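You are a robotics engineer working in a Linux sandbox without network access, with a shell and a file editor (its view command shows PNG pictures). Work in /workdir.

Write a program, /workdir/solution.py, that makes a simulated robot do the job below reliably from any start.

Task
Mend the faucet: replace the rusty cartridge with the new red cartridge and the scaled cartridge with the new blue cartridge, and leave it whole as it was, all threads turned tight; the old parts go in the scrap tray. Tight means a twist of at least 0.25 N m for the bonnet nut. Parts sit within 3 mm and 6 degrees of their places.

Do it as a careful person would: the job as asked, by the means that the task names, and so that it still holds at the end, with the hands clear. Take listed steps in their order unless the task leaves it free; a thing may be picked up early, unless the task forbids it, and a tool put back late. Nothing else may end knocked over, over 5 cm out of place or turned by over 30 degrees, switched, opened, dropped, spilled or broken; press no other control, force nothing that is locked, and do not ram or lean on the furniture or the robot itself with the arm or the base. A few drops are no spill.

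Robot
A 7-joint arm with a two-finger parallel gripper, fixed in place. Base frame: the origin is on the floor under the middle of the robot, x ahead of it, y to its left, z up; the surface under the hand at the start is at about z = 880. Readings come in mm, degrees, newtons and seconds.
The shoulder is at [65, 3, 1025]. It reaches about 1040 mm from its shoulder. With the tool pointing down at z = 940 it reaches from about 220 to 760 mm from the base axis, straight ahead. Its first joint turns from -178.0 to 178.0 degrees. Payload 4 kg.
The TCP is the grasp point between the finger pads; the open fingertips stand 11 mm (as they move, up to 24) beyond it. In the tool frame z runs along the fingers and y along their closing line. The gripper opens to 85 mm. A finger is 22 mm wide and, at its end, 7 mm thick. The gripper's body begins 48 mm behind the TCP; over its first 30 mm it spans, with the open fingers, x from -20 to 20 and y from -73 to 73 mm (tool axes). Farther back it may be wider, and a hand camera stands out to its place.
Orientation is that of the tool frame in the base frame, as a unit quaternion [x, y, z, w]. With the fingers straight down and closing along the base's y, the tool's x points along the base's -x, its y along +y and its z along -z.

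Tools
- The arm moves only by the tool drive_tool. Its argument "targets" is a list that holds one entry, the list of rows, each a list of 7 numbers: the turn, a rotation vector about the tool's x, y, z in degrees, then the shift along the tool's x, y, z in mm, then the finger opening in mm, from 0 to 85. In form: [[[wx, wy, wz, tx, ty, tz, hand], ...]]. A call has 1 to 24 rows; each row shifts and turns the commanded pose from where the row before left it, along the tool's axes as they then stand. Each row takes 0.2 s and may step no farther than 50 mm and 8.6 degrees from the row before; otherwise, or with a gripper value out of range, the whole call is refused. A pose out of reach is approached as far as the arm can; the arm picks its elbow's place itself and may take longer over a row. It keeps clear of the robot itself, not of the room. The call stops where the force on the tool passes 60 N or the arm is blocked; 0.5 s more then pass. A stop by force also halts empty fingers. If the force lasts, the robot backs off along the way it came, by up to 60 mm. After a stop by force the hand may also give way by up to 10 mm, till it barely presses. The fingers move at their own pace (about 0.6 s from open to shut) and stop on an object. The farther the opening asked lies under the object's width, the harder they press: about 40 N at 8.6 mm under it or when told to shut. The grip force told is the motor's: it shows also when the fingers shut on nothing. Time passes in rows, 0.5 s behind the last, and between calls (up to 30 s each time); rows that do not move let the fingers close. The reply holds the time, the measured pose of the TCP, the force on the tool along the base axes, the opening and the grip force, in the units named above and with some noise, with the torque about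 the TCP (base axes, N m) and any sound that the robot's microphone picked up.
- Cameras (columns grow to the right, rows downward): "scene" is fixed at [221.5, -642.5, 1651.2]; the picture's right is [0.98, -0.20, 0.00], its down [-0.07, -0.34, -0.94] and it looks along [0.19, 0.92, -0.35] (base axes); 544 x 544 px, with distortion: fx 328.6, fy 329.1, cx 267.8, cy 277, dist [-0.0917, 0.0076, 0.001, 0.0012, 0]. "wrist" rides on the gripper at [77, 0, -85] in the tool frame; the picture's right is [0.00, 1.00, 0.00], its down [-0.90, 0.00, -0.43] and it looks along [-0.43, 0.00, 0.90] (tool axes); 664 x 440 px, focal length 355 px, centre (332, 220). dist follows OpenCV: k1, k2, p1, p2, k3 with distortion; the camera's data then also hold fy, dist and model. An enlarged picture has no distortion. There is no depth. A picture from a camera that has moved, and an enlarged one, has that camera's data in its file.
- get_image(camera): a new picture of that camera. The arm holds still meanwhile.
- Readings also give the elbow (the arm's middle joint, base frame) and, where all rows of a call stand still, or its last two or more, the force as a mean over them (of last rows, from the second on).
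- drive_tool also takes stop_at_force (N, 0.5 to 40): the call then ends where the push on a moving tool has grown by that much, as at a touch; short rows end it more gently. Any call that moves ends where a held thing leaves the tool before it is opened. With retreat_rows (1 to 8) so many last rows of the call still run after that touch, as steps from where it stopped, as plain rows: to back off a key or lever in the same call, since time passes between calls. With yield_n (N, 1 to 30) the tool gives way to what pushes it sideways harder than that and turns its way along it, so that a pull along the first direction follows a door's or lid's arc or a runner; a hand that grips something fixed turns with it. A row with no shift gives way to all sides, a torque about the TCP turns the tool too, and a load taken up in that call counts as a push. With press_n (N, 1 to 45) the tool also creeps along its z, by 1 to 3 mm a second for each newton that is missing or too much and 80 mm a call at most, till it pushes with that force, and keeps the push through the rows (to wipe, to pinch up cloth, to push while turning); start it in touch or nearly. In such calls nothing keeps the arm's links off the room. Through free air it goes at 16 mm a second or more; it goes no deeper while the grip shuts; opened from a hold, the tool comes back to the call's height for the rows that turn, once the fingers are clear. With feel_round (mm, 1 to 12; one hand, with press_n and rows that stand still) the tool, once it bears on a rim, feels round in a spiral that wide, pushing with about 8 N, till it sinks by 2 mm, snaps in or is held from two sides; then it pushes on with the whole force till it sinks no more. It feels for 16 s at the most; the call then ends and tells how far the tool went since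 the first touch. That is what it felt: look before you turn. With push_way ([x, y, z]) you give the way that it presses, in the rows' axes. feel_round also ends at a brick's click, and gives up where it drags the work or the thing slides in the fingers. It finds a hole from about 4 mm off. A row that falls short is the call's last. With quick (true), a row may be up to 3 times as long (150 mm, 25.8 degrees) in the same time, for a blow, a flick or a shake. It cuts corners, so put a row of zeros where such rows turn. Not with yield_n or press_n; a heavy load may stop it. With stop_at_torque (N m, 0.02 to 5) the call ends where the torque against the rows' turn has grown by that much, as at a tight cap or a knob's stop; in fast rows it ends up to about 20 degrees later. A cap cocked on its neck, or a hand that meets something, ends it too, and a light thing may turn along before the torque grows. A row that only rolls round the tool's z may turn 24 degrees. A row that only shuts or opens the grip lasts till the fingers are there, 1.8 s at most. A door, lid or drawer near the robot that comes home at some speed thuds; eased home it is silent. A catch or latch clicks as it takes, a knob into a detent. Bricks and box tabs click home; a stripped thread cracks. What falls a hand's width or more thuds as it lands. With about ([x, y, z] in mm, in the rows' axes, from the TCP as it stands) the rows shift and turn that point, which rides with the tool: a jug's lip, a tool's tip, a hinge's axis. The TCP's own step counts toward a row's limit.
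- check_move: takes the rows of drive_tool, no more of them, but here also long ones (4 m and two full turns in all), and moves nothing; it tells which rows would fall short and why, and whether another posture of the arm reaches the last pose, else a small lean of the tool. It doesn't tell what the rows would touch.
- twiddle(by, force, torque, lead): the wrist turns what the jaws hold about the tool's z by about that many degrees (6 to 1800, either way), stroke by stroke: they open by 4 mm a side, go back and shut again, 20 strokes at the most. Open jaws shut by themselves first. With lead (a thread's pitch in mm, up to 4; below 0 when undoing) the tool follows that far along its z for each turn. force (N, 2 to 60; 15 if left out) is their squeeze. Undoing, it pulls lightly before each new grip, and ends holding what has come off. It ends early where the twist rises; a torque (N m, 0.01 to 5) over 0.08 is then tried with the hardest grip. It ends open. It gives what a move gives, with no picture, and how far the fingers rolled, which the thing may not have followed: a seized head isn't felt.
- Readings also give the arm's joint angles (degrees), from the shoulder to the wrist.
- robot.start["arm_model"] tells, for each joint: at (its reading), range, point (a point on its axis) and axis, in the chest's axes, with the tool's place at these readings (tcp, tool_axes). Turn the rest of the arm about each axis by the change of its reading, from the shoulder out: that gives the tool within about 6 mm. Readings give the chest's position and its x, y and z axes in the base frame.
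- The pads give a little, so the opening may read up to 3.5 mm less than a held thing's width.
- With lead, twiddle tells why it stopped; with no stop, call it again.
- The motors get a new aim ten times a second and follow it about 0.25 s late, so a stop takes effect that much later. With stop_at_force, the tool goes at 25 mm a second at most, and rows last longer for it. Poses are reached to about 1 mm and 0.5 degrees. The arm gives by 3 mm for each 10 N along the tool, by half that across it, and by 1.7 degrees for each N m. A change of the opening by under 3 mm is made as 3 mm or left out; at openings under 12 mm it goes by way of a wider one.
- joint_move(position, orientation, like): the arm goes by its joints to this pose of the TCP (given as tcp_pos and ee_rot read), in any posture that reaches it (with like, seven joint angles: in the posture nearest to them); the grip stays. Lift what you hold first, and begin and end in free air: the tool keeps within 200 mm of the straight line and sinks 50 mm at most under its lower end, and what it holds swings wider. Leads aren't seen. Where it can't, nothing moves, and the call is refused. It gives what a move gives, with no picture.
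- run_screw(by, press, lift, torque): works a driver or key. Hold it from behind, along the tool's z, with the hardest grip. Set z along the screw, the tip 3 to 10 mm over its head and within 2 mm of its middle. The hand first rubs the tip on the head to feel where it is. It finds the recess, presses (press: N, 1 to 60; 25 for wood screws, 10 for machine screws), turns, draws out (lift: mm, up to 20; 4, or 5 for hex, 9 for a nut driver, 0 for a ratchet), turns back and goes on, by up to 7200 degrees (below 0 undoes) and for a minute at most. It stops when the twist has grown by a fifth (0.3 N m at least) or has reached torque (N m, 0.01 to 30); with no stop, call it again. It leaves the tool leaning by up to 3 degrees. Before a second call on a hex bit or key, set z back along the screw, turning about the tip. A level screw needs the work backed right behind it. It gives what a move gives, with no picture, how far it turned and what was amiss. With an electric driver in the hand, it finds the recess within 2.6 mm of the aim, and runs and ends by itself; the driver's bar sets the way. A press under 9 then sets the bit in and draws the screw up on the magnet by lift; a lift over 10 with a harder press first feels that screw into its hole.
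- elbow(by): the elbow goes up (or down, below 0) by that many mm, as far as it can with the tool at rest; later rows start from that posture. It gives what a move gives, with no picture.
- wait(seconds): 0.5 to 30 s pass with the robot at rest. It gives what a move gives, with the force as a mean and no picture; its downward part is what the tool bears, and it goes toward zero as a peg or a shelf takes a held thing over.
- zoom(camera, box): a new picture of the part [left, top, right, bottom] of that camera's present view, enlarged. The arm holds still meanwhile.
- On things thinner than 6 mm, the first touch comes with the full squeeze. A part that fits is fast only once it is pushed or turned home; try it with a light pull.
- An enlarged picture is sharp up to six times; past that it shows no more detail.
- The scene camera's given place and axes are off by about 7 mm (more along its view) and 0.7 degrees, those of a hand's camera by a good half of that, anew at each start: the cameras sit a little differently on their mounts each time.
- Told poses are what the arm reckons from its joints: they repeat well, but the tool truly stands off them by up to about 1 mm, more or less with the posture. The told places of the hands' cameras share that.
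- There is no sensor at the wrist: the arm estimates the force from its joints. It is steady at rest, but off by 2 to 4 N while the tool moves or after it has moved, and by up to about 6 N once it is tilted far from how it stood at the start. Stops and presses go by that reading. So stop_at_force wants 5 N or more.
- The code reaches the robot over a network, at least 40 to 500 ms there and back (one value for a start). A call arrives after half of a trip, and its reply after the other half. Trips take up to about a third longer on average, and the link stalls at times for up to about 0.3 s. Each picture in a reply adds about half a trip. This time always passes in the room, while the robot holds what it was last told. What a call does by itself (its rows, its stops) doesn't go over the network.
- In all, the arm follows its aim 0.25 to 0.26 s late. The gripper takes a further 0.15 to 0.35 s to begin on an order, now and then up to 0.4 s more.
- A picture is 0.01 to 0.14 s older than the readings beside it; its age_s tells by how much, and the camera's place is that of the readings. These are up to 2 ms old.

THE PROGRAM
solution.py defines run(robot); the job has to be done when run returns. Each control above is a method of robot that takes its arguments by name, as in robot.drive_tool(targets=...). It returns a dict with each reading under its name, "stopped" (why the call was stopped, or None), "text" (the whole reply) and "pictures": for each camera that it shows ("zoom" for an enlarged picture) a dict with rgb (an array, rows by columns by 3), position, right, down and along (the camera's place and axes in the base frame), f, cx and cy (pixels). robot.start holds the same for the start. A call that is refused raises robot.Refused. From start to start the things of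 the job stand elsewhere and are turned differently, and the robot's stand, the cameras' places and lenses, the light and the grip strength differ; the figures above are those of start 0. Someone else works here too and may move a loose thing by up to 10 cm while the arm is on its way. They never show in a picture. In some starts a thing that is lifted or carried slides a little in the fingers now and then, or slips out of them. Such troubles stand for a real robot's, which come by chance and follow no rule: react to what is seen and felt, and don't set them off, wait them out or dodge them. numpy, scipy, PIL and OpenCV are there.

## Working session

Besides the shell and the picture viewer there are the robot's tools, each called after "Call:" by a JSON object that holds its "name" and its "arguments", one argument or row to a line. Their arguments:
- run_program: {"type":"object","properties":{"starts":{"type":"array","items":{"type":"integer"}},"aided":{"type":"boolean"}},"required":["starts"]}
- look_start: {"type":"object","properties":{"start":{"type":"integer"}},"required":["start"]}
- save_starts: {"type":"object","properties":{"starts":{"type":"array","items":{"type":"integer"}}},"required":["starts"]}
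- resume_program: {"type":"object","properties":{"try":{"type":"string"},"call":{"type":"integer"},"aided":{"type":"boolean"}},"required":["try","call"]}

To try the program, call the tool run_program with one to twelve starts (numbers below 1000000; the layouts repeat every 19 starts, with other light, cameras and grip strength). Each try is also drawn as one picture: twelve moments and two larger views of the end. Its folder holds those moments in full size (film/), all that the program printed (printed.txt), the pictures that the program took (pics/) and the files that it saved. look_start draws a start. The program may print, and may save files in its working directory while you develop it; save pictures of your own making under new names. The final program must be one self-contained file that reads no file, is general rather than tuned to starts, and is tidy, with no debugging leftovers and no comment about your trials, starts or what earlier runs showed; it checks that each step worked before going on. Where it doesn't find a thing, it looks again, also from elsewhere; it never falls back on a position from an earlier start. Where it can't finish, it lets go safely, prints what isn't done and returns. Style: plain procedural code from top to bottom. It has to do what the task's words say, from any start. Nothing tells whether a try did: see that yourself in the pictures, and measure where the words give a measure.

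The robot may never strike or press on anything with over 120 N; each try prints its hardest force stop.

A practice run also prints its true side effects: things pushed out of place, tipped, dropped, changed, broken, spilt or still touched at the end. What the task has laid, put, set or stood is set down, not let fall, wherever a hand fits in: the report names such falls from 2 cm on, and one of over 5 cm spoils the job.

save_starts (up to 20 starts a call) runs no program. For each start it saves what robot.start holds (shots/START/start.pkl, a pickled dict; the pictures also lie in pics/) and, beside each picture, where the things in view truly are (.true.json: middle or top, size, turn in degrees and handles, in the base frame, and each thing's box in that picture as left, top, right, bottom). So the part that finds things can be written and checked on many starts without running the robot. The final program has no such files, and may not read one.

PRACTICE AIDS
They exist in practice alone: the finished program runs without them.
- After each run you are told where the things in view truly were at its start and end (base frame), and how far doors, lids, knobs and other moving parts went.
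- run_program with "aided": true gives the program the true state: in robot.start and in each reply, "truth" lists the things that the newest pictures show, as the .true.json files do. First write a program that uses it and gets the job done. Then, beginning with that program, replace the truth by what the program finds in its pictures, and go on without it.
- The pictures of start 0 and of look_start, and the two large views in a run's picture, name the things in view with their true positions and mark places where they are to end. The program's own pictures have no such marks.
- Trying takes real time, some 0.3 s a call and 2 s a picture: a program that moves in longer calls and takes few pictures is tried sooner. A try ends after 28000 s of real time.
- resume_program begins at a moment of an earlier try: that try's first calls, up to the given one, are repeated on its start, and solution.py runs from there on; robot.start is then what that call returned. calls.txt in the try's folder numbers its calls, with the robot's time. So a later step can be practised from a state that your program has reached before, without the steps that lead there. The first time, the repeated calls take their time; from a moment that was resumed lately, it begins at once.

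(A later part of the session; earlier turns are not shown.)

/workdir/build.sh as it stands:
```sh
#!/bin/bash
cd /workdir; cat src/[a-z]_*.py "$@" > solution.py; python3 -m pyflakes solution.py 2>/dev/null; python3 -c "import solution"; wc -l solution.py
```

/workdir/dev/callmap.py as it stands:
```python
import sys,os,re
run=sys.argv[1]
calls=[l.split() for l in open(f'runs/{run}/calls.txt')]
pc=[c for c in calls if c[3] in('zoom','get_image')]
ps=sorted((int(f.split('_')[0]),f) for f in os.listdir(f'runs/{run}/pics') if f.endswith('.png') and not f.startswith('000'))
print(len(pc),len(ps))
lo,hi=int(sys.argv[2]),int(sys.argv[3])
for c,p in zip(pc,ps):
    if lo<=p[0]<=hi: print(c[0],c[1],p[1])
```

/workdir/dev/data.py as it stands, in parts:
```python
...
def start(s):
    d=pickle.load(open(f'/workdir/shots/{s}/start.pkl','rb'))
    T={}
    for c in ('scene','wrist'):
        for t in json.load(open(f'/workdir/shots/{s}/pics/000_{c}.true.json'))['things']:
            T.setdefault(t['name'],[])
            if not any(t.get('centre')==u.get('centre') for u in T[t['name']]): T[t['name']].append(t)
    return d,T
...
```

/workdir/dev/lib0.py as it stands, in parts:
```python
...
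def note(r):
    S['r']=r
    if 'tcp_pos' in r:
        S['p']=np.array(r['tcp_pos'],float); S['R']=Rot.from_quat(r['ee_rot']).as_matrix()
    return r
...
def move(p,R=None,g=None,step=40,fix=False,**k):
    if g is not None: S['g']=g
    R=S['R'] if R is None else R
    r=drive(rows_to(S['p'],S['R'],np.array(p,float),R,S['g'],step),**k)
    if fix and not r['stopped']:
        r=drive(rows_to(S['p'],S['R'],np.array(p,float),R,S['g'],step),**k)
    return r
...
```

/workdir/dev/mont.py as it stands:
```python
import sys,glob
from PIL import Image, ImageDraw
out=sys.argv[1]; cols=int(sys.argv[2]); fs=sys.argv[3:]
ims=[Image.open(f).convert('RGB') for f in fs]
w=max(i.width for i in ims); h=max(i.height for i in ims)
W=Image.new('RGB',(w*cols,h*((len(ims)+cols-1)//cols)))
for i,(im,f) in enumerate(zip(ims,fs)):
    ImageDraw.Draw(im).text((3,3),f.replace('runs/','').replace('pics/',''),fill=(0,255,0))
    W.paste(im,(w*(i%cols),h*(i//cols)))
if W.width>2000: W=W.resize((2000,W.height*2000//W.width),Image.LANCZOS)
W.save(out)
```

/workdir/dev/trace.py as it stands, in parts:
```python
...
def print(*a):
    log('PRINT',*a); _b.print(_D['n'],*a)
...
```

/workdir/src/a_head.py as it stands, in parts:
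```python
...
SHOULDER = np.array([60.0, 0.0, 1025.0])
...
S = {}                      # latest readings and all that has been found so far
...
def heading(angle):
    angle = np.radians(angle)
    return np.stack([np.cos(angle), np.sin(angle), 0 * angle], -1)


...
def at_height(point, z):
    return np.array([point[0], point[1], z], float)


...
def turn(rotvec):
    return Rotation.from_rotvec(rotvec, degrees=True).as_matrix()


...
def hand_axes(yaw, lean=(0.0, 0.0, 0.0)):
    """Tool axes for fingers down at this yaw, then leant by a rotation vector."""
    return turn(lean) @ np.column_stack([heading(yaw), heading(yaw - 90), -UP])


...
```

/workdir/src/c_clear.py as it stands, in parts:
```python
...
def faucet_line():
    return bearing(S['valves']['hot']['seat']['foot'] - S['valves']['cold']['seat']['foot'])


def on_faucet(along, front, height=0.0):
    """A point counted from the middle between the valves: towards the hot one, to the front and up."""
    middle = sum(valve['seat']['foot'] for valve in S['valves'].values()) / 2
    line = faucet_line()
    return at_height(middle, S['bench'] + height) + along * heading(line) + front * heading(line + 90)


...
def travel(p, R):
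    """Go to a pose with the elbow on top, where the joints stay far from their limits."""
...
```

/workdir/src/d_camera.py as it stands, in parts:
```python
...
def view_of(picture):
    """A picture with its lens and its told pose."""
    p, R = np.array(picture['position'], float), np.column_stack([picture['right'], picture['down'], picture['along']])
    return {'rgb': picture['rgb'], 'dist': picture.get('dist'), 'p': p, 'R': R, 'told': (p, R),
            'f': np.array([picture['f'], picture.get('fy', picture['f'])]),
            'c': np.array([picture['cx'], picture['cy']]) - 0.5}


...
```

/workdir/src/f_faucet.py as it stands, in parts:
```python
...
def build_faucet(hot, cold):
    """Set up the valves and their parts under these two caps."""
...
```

```bash
cd /workdir && ls runs/058_start1409/pics | grep png | sort -n | awk -F_ '$1>400 && $1<560' | tr '\n' ' '; cat runs/058_start1410/pics/696_zoom.json
```

```text
401_zoom.png 405_zoom.png 408_zoom.png 421_wrist.png 423_wrist.png 426_wrist.png 429_wrist.png 431_wrist.png 433_wrist.png 435_zoom.png 437_zoom.png 440_zoom.png 443_zoom.png 447_zoom.png 451_zoom.png 454_zoom.png 457_zoom.png 461_zoom.png 465_zoom.png 467_zoom.png 469_zoom.png 474_zoom.png 478_zoom.png 481_zoom.png 485_wrist.png 489_wrist.png 493_wrist.png 495_wrist.png 497_wrist.png 500_wrist.png 502_zoom.png 505_zoom.png 509_zoom.png 512_zoom.png 516_zoom.png 519_zoom.png 521_zoom.png 524_zoom.png 527_zoom.png 531_zoom.png 534_zoom.png 536_zoom.png 538_zoom.png 544_zoom.png 548_zoom.png 552_wrist.png 555_wrist.png 558_wrist.png {"position": [440.1, -285.9, 1032.6], "right": [0.0016, -1.0, -0.0011], "down": [-0.9031, -0.0019, 0.4295], "along": [-0.4295, 0.0004, -0.9031], "f": 936.2, "cx": 316.2, "cy": 171.3, "age_s": 0.083}
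```

```bash
cd /workdir && sed -n 636,651p runs/058_start1410/calls.txt | tr '\n' ';'; python3 dev/callmap.py 058_start1409 395 440; P=runs/058_start1409/pics && python3 dev/mont.py /tmp/a.png 4 $P/408_zoom.png $P/421_wrist.png $P/423_wrist.png $P/426_wrist.png $P/429_wrist.png $P/431_wrist.png $P/433_wrist.png $P/435_zoom.png $P/437_zoom.png $P/440_zoom.png $P/443_zoom.png $P/447_zoom.png $P/451_zoom.png $P/454_zoom.png $P/457_zoom.png $P/461_zoom.png
```

```text
636 1185.6 s zoom;637 1187.0 s drive_tool;638 1188.1 s drive_tool;639 1189.3 s drive_tool;640 1192.4 s drive_tool;641 1193.5 s drive_tool;642 1194.7 s drive_tool;643 1195.9 s drive_tool;644 1198.6 s drive_tool;645 1199.9 s drive_tool;646 1201.5 s drive_tool;647 1203.9 s drive_tool;648 1205.6 s drive_tool;649 1208.6 s drive_tool;650 1209.8 s drive_tool;651 1210.2 s get_image;541 541
353 605.2 399_zoom.png
355 608.2 401_zoom.png
358 612.3 405_zoom.png
361 619.4 408_zoom.png
374 640.4 421_wrist.png
376 643.4 423_wrist.png
378 645.9 426_wrist.png
381 649.8 429_wrist.png
383 653.2 431_wrist.png
385 657.0 433_wrist.png
387 659.8 435_zoom.png
389 664.6 437_zoom.png
392 673.3 440_zoom.png
```

View /tmp/a.png

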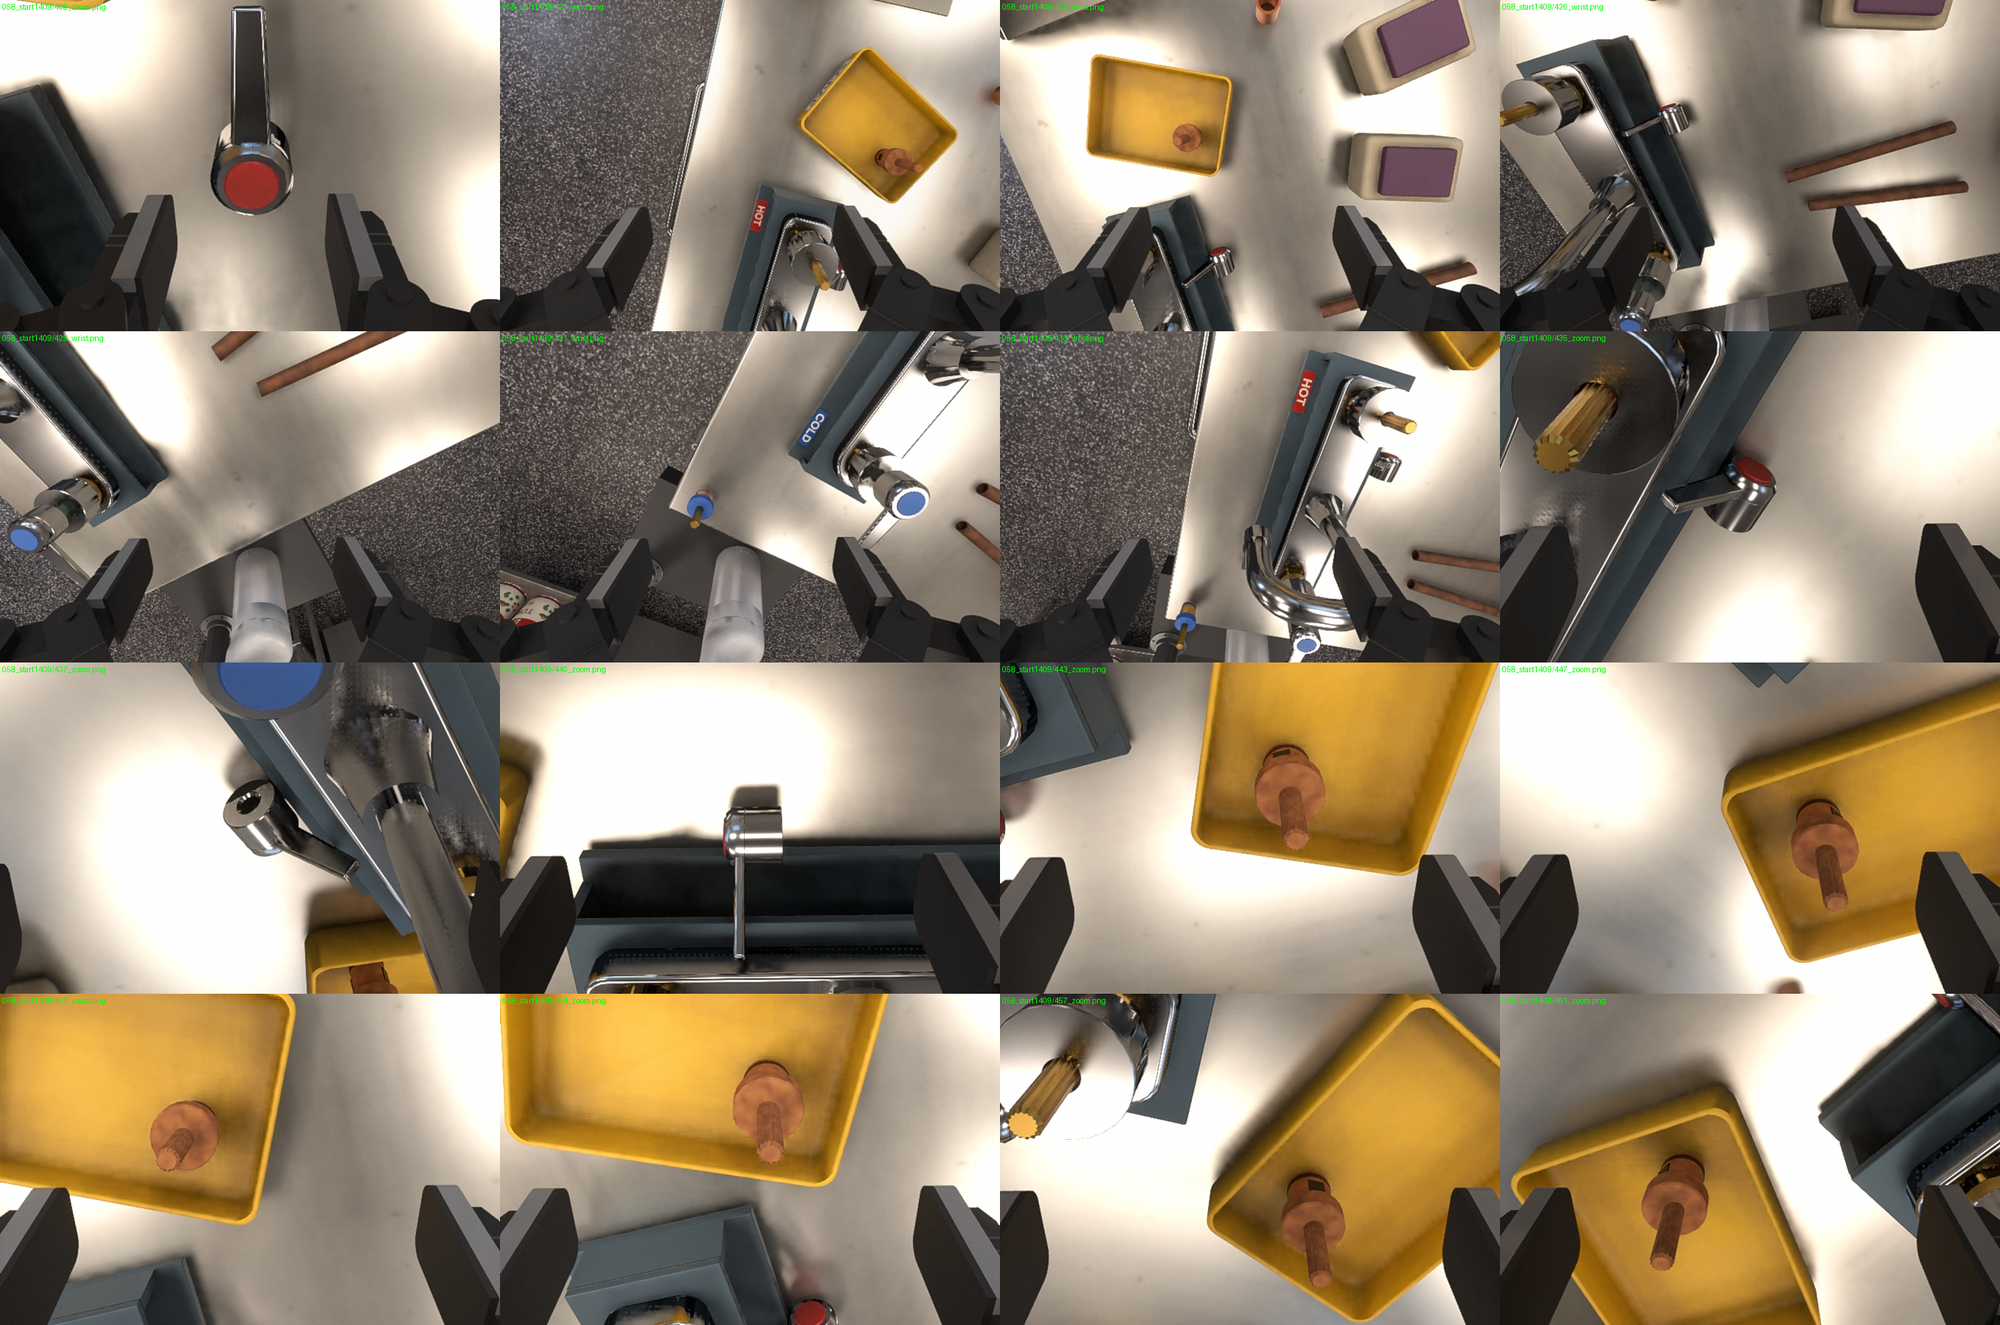

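```bash
cd /workdir && python3 - <<'E'
from PIL import Image
import glob
fs=sorted(glob.glob('runs/058_start1410/film/*.png'))
im=[Image.open(f) for f in fs]; print(im[0].size)
W=Image.new('RGB',(1800,1200))
for i,k in enumerate((5,6,7,11)):
    w,h=im[k].size
    c=im[k].crop((int(w*.15),int(h*.55),int(w*.75),int(h*.95))).resize((900,600),Image.LANCZOS)
    W.paste(c,(900*(i%2),600*(i//2)))
W.save('/tmp/a.png')
E
```

```text
(640, 400)
```

View /tmp/a.png

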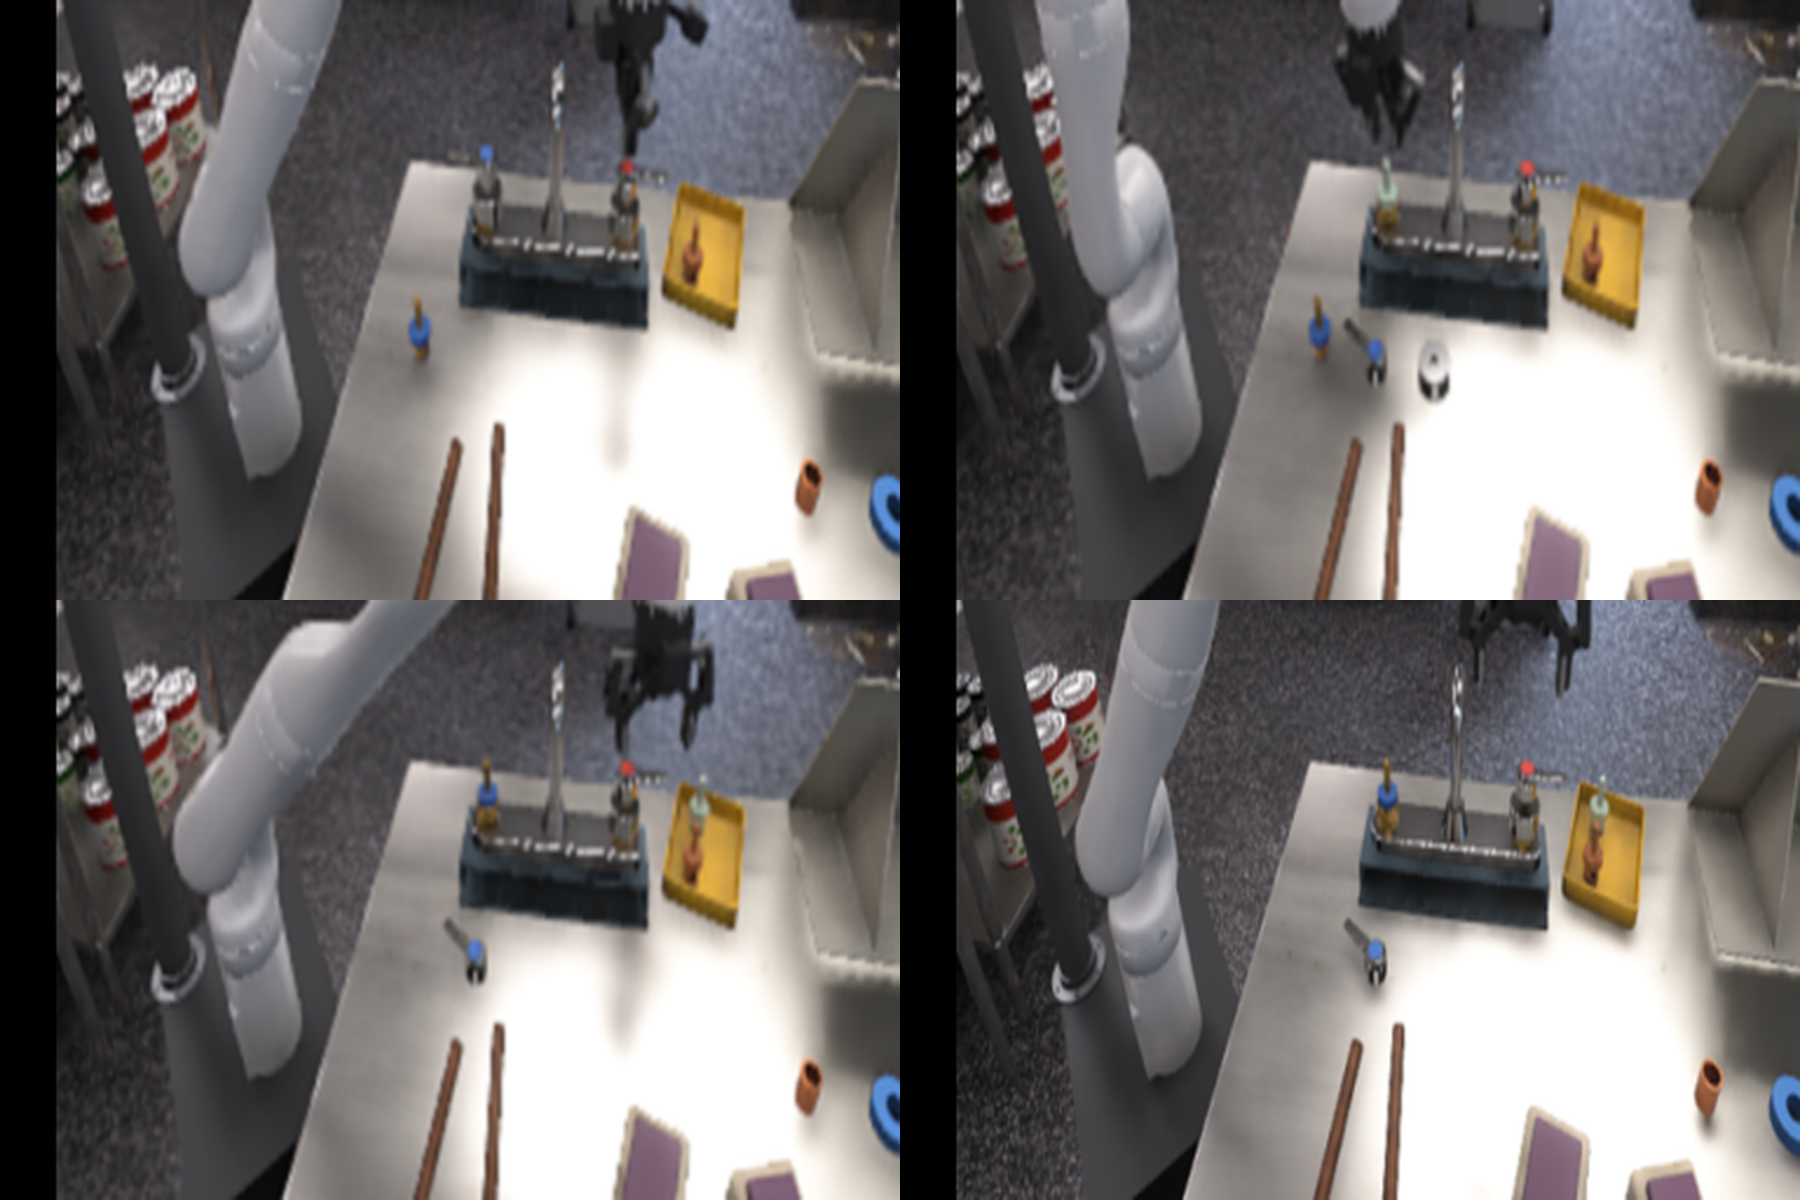

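```bash
cd /workdir && for d in runs/047* runs/054* runs/057* runs/058*; do echo "$d slips=$(grep -c 'slipped' $d/printed.txt) slid=$(grep -c 'has slid' $d/printed.txt) n=$(wc -l < $d/printed.txt) $(grep -h 'slipped' $d/printed.txt | sed 's/.*again: the //; s/ slipped.*//' | tr '\n' ',') $(grep -c 'Not finished' $d/printed.txt)"; done | grep -v "slips=0 slid=0"; cat dev/y5.py dev/y6.py dev/y7.py | head -70; cat dev/lg.sh dev/rl.sh
```

```text
runs/047_start1200 slips=0 slid=2 n=5  0
runs/047_start1205 slips=1 slid=0 n=2 red cartridge, 0
runs/047_start1207 slips=1 slid=1 n=3 blue cartridge, 0
runs/047_start1209 slips=2 slid=1 n=5 cold handle,cold handle, 0
runs/047_start1210 slips=1 slid=0 n=4 rusty cartridge, 0
runs/054_start1306 slips=0 slid=1 n=2  0
runs/054_start1308 slips=1 slid=1 n=16 cold bonnet nut, 1
runs/057_start1200 slips=1 slid=0 n=4 red cartridge, 0
runs/057_start1307 slips=4 slid=0 n=8 blue cartridge,cold bonnet nut,cold handle,cold handle, 0
runs/057_start1308 slips=2 slid=0 n=5 red cartridge,red cartridge, 0
runs/058_start1401 slips=2 slid=1 n=16 cold handle,cold handle, 0
runs/058_start1407 slips=0 slid=1 n=2  0
runs/058_start1408 slips=1 slid=0 n=4 scaled cartridge, 0
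runs/058_start1409 slips=1 slid=0 n=28 hot handle, 1
runs/058_start1410 slips=1 slid=0 n=27 cold bonnet nut, 1

def jm(p,R,like):
    try: note(S['robot'].joint_move(position=list(map(float,p)),like=list(map(float,like)),orientation=list(map(float,Rotation.from_matrix(R).as_quat())))); return True
    except S['robot'].Refused as e: return False
def _run(robot):
    restore(robot,'039_start24',1128); note(robot.start)
    for b in S['survey'][:2]:
        travel(*b['hand'][:2])
    for yaw in (75,-100,140,30):
      for r,h,lean in ((500,380,55),(450,330,45)):
        q=at_height(SHOULDER+r*heading(9),S['bench']+h); Q=hand_axes(yaw,-lean*heading(99))
        if S['joints'][5]>0:
            move(q,Q); j=S['joints'].round()
            if not jm(q,Q,[azimuth(q),0,0,75,170,-30,wrap(last_joint(q,Q)+180)]): log('noflip',S['joints']); continue
            log('flip',j,S['joints'].round())
        move(np.array([505.,97,1060]),hand_axes(yaw)); log('low',S['joints'].round())
        try: cross_to(q,Q)
        except Trouble as t: log('T',t)
        j=S['joints'].round()
        ok=jm(q,Q,[azimuth(q),10,0,75,0,95,last_joint(q,Q)])
        log(yaw,r,h,j,ok,S['joints'].round())


def run(robot):
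    S.update(robot=robot, mount=np.zeros(6), bench=880.0, grip=0, held=None, tray=None, valves={},
             misses=[], clutter=(np.zeros(3), np.zeros((2, 2), np.float32)))
    note(robot.start)
    build_faucet(np.array([375., -531.8, 0]), np.array([375., -328.6, 0]))
    above = cap_of('hot') + (TIP + 30) * UP
    move(above, step=8); print('move', S['p'], S['force'])
    settle(above, S['R']); print('settle', S['p'], S['force'])
    set_grip(85); print('open', S['p'], S['force'])
    travel(np.array([364.8, -511.1, 1065]), hand_axes(-60)); print('travel', S['p'], S['force'])

def _run(robot):
    import json, glob
    from PIL import Image
    S.update(robot=robot, mount=np.zeros(6), bench=879.8, grip=85, held=None, tray=None, valves={},
             misses=[], clutter=(np.zeros(3), np.zeros((2, 2), np.float32)))
    note(robot.start); S.update(eye=np.zeros(3),eye_axes=np.eye(3),eye_offset=np.zeros(3))
    lens = view_of(robot.get_image(camera='wrist')['pictures']['wrist']) if 'wrist' not in robot.start.get('pictures',{}) else view_of(robot.start['pictures']['wrist'])
    S.update(lens=lens, eye=(lens['p'] - S['p']) @ S['R'], eye_axes=S['R'].T @ lens['R'], eye_offset=np.zeros(3))
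    live=[]; p0,y0=S['p'],yaw_and_lean(S['R'])[0]
    for r in (0,-80,80):
        move(p0,hand_axes(y0+r)); live.append(look())
    told = np.linalg.lstsq(np.vstack([np.hstack([v['reading'][1], np.eye(3, 2)]) for v in live]), np.hstack([v['told'][0] - v['reading'][0] for v in live]))[0]
    S['eye'], S['eye_offset'] = told[:3], at_height(told[3:], 0)
    def load(n):
        f=glob.glob('/workdir/runs/054_start1308/pics/%03d_*.png'%n)[0]
        d=json.load(open(f[:-3]+'json')); d['rgb']=np.array(Image.open(f).convert('RGB'))
        v=view_of(d); p,R=hand_in(v); v['reading']=(p,R)
        return on_hand(v,p,R,S['mount'])
    build_faucet(np.array([531.6,275,0]),np.array([328.4,275,0]))
    sg=[]
    for n in (9,13,17,20,24,27,30,34,38,42,44,48):
        v=load(n)
        for i,side in enumerate(S['valves']):
            c=find_disc(v,cap_of(side),CAP_RADIUS,S['valves'][side]['colour'],25)
            if c is not None: sg.append((i,v,project(v,c)))
    fit_mount(sg)
    S['touches']={'hot':1047.3,'cold':1047.3}
    S['survey']=[dict(load(n),known=known_pixels(load(n))) for n in (71,74,78,80,84,86)]
    S['tray']=max((fit_tray(view) for view in S['survey']), key=by_first)[1:]
    H,C=S['valves']['hot'],S['valves']['cold']
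    for V,xy in ((H,(198,361)),(C,(245,144))): V['new'].update(place='bench',foot=at_height(xy,S['bench']))
    map_clutter()
    for V,side,xy in ((H,'hot',(642,235)),(C,'cold',(637,305))):
        V['new'].update(place=side,foot=V['old']['foot'].copy()); V['old'].update(place='tray',foot=at_height(xy,S['bench']+4))
    C['handle'].update(place='bench',foot=at_height((329.7,154.5),S['bench']),axes=turn(165*UP))
    C['nut'].update(place='lost',foot=np.array([450.,180,960]))
#!/bin/bash
# compact log
grep -vE "^.{11} *(travel|fit_nearby|parking_goals|free_sweep|check_valve|put_down|pick_up)|force on the tool changed" /workdir/runs/$1/log.txt | sed -E 's/ +/ /g; s/drive_tool//; s/ax0.0\/0.0//g; s/cartridge/cart/g; s/bonnet //g' | cut -c1-${2:-200}
#!/bin/bash
# recovery log
bash /workdir/dev/lg.sh $1 ${2:-215} | sed -n "/${3:-DROPPED}/,\$p" | grep -vE "multi|inhand|collar_colour|feel_to.*True|draw_off|^ [0-9]+ [0-9]+ (bring|search) |follow_valve|fit_tray" | sed -E 's/\(\{\} \{\} \{\}\) \{\} \[[^]]*\] \[[^]]*\]//; s/ bench \[[0-9]+\]//; s/np.//g'
```

```bash
cd /workdir && ls runs/058_start1401/pics | grep png | sort -n | awk -F_ '$1>640 && $1<1100' | sed 's/_zoom.png/z/; s/_wrist.png/w/' | tr '\n' ' '
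```

```text
642z 650z 652z 655w 658z 675z 676w 684z 687z 690z 692z 695z 698z 710z 719z 720z 722z 724z 727z 742z 750z 842z 847z 851z 857z 872w 874w 877w 880w 883w 886w 890z 892z 894z 898w 899w 902z 904z 907z 910w 911w 914z 917z 920z 924w 926w 929w 933w 936w 938w 941z 943z 945z 948w 949w 951z 952z 955z 959w 960w 962z 963z 965z 969w 970w 973z 975z 977z 980w 981w 984z 987z 990z 993w 995w 997w 1000w 1003w 1007w 1009z 1011z 1013z 1016w 1018w 1021z 1022z 1025z 1028w 1030w 1032z 1033z 1035z 1038w 1039w 1043z 1046z 1048z 1052w 1053w 1056z 1057z 1060z 1064w 1065w 1068z 1071z 1074z 1078w 1082w 1084z 1085z 1088z 1091w 
```

```bash
cd /workdir && P=runs/058_start1401/pics && python3 dev/mont.py /tmp/a.png 3 $P/857_zoom.png $P/877_wrist.png $P/880_wrist.png $P/890_zoom.png $P/892_zoom.png $P/894_zoom.png $P/1084_zoom.png $P/1085_zoom.png $P/1088_zoom.png; ls $P | grep png | sort -n | awk -F_ '$1>1090' | sed 's/_zoom.png/z/; s/_wrist.png/w/' | tr '\n' ' '
```

```text
1091w 1108w 1111w 1114w 1117w 1121w 1124w 1128z 1131z 1134z 1137z 1140z 1142z 1144w 1147z 1160z 1169z 1172z 1175z 1186z 1195z 1209z 1213w 1215z 1219z 
```

View /tmp/a.png

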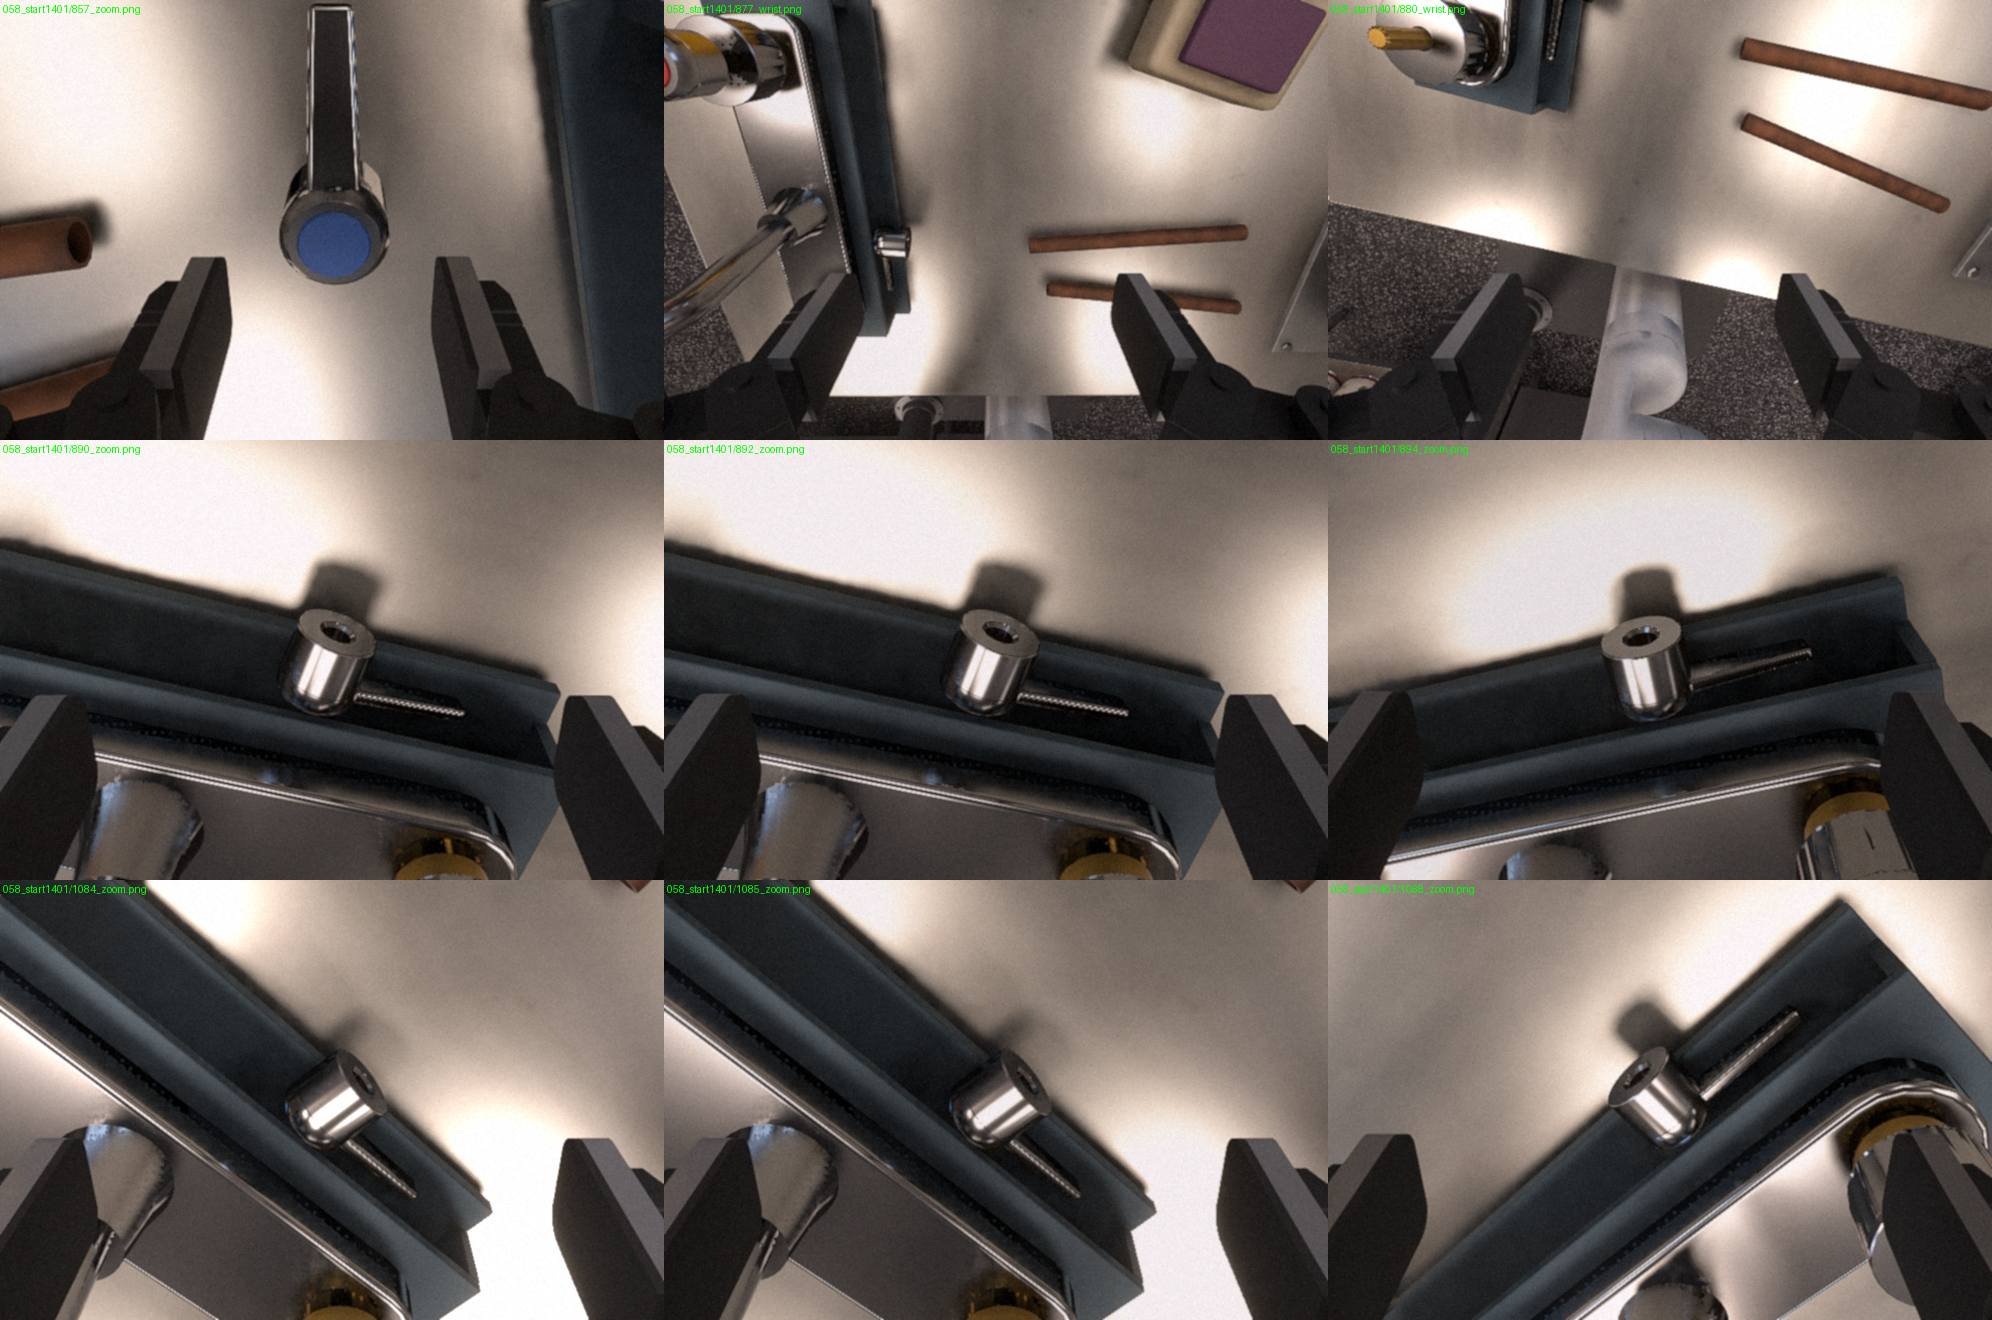

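```bash
cd /workdir && cat > dev/y9.py <<'E'

def run(robot):
    S.update(robot=robot, mount=np.zeros(6), bench=880.0, grip=85, held=None, tray=None, valves={},
             misses=[], clutter=(np.zeros(3), np.zeros((2, 2), np.float32)))
    note(robot.start); print(robot.start['text'][:600])
    def show(r):
        print([(t['name'],t.get('centre')) for t in r.get('truth') or [] if 'nut' in t['name']], r['text'].partition('heard')[2][:80])
    for k in range(3): show(robot.get_image(camera='scene'))
    r=robot.get_image(camera='wrist'); show(r)
    lens = view_of(r['pictures']['wrist'])
    S.update(lens=lens, eye=(lens['p'] - S['p']) @ S['R'], eye_axes=S['R'].T @ lens['R'], eye_offset=np.zeros(3))
    build_faucet(np.array([535., -287, 0]), np.array([391., -144, 0]))
    move(at_height(S['p'],1100))
    for along in (-70,70):
        for front,yaw in ((-170,-90),(190,90)):
            R=hand_axes(faucet_line()+yaw)@turn([0,-35,0])
            p=on_faucet(along,front*0.8,110)
            try:
                travel(p,R); show(robot.get_image(camera='wrist'))
            except Trouble as t: print(t)
    for yaw in (0,90,-90):
        for r_,az in ((300,20),(450,30),(250,-70)):
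            try:
                travel(at_height(SHOULDER+r_*heading(az),1250),hand_axes(az+yaw)); show(robot.get_image(camera='wrist'))
            except Trouble as t: print(t)
E
./build.sh dev/y9.py
```

```text
1844 solution.py
```

Call:
{"name": "resume_program", "arguments": {
  "try": "058_start1410",
  "call": 647,
  "aided": true
}}

```text
start 1410: the program ran to its end; ended at 1312 s after 52 calls; force stops 0; side effects: none; picture: runs/059_start1410/film.png
truly, at the start (base frame, mm): red cartridge middle [334.0, -57.0, 915.0], turned -166.0 degrees; blue cartridge middle [256.0, -167.0, 915.0], turned -114.0 degrees; bonnet nut middle [535.0, -287.0, 970.0], turned 135.0 degrees; hot lever handle middle [550.0, -303.0, 1009.0], turned 135.0 degrees; bonnet nut middle [391.0, -144.0, 970.0], turned 135.0 degrees; cold lever handle middle [376.0, -128.0, 1009.0], turned 135.0 degrees; faucet scrap top [662.0, -354.0, 884.0], turned 117.0 degrees; faucet stand middle [474.0, -205.0, 985.0], turned 135.0 degrees; copper pipe piece middle [231.0, -373.0, 887.0], turned 49.0 degrees; copper pipe piece middle [168.0, -338.0, 887.0], turned 38.0 degrees; scrap tray middle [662.0, -354.0, 895.0], turned 117.0 degrees; tool battery middle [333.0, -509.0, 910.0], turned -62.0 degrees
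truly, at the end (base frame, mm): blue cartridge middle [392.0, -143.0, 979.0], turned -45.0 degrees; bonnet nut middle [535.0, -287.0, 970.0], turned 133.0 degrees; hot lever handle middle [550.0, -303.0, 1009.0], turned 134.0 degrees; cold lever handle middle [302.0, -208.0, 894.0], turned 104.0 degrees; rusty cartridge middle [623.0, -355.0, 919.0], turned 140.0 degrees; scaled cartridge middle [687.0, -323.0, 919.0], turned 120.0 degrees; faucet scrap top [662.0, -354.0, 884.0], turned 117.0 degrees; copper pipe piece middle [168.0, -338.0, 887.0], turned 38.0 degrees; copper pipe piece middle [231.0, -373.0, 887.0], turned 49.0 degrees
truly, parts that move: drain drawer slides from 0 (shut) to 344 (open) mm: 0 at the start, 0 to 0 on the way, 0 at the end
clock: 1203.9
tcp_pos: [364.4, -286.2, 1067.3]
ee_rot: [1.0, 0.002, 0.003, 0.001]
force: [-0.6, -1.7, -2.6]
wrist_torque: [0.21, -0.15, -0.02]
grip_width: 14.4
grasp_force: 2.6
joint angles: [-45.3, 14.8, -2.4, 85.3, 0.5, 79.7, 43.1]
elbow: [131.0, -80.1, 1432.4]
joints allow a turn about the tool's z of: [230.0, -140.0]
chest position: [-0.1, -0.1, 1024.8]
chest axes: [[1.0, 0.0, -0.0001], [0.0, 1.0, 0.0], [0.0001, 0.0, 1.0]]
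heard: thud
stopped in row 6: the held thing left the tool; the commanded pose is now the measured one
[('bonnet nut', [535.0, -287.0, 970.0]), ('bonnet nut', [240.0, -61.0, 902.0])] 
[('bonnet nut', [535.0, -287.0, 970.0]), ('bonnet nut', [158.0, 65.0, 67.0])] 
[('bonnet nut', [535.0, -287.0, 970.0]), ('bonnet nut', [160.0, 63.0, 67.0])] 
[('bonnet nut', [535.0, -287.0, 970.0])] 
[('bonnet nut', [535.0, -287.0, 970.0])] 
[('bonnet nut', [535.0, -287.0, 970.0])] 
[('bonnet nut', [535.0, -287.0, 970.0])] 
[('bonnet nut', [535.0, -287.0, 970.0])] 
[('bonnet nut', [535.0, -287.0, 970.0]), ('bonnet nut', [160.0, 63.0, 67.0])] 
[('bonnet nut', [535.0, -287.0, 970.0]), ('bonnet nut', [160.0, 63.0, 67.0])] 
[('bonnet nut', [535.0, -287.0, 970.0])] 
[('bonnet nut', [535.0, -287.0, 970.0]), ('bonnet nut', [160.0, 63.0, 67.0])] 
[('bonnet nut', [535.0, -287.0, 970.0]), ('bonnet nut', [160.0, 63.0, 67.0])] 
[('bonnet nut', [535.0, -287.0, 970.0])] 
[('bonnet nut', [535.0, -287.0, 970.0]), ('bonnet nut', [160.0, 63.0, 67.0])] 
[('bonnet nut', [535.0, -287.0, 970.0]), ('bonnet nut', [160.0, 63.0, 67.0])] 
[('bonnet nut', [535.0, -287.0, 970.0])]
```

```bash
cd /workdir && ./build.sh && P=runs/059_start1410/pics && ls $P | grep png | tr '\n' ' ' && python3 dev/mont.py /tmp/a.png 2 $(ls $P/*wrist.png | sort -t/ -k4 -n | sed -n 2,5p)
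```

```text
1819 solution.py
710_scene.png 711_scene.png 712_scene.png 713_wrist.png 716_wrist.png 721_wrist.png 726_wrist.png 731_wrist.png 734_wrist.png 737_wrist.png 740_wrist.png 745_wrist.png 749_wrist.png 752_wrist.png 756_wrist.png 759_wrist.png 762_wrist.png 
```

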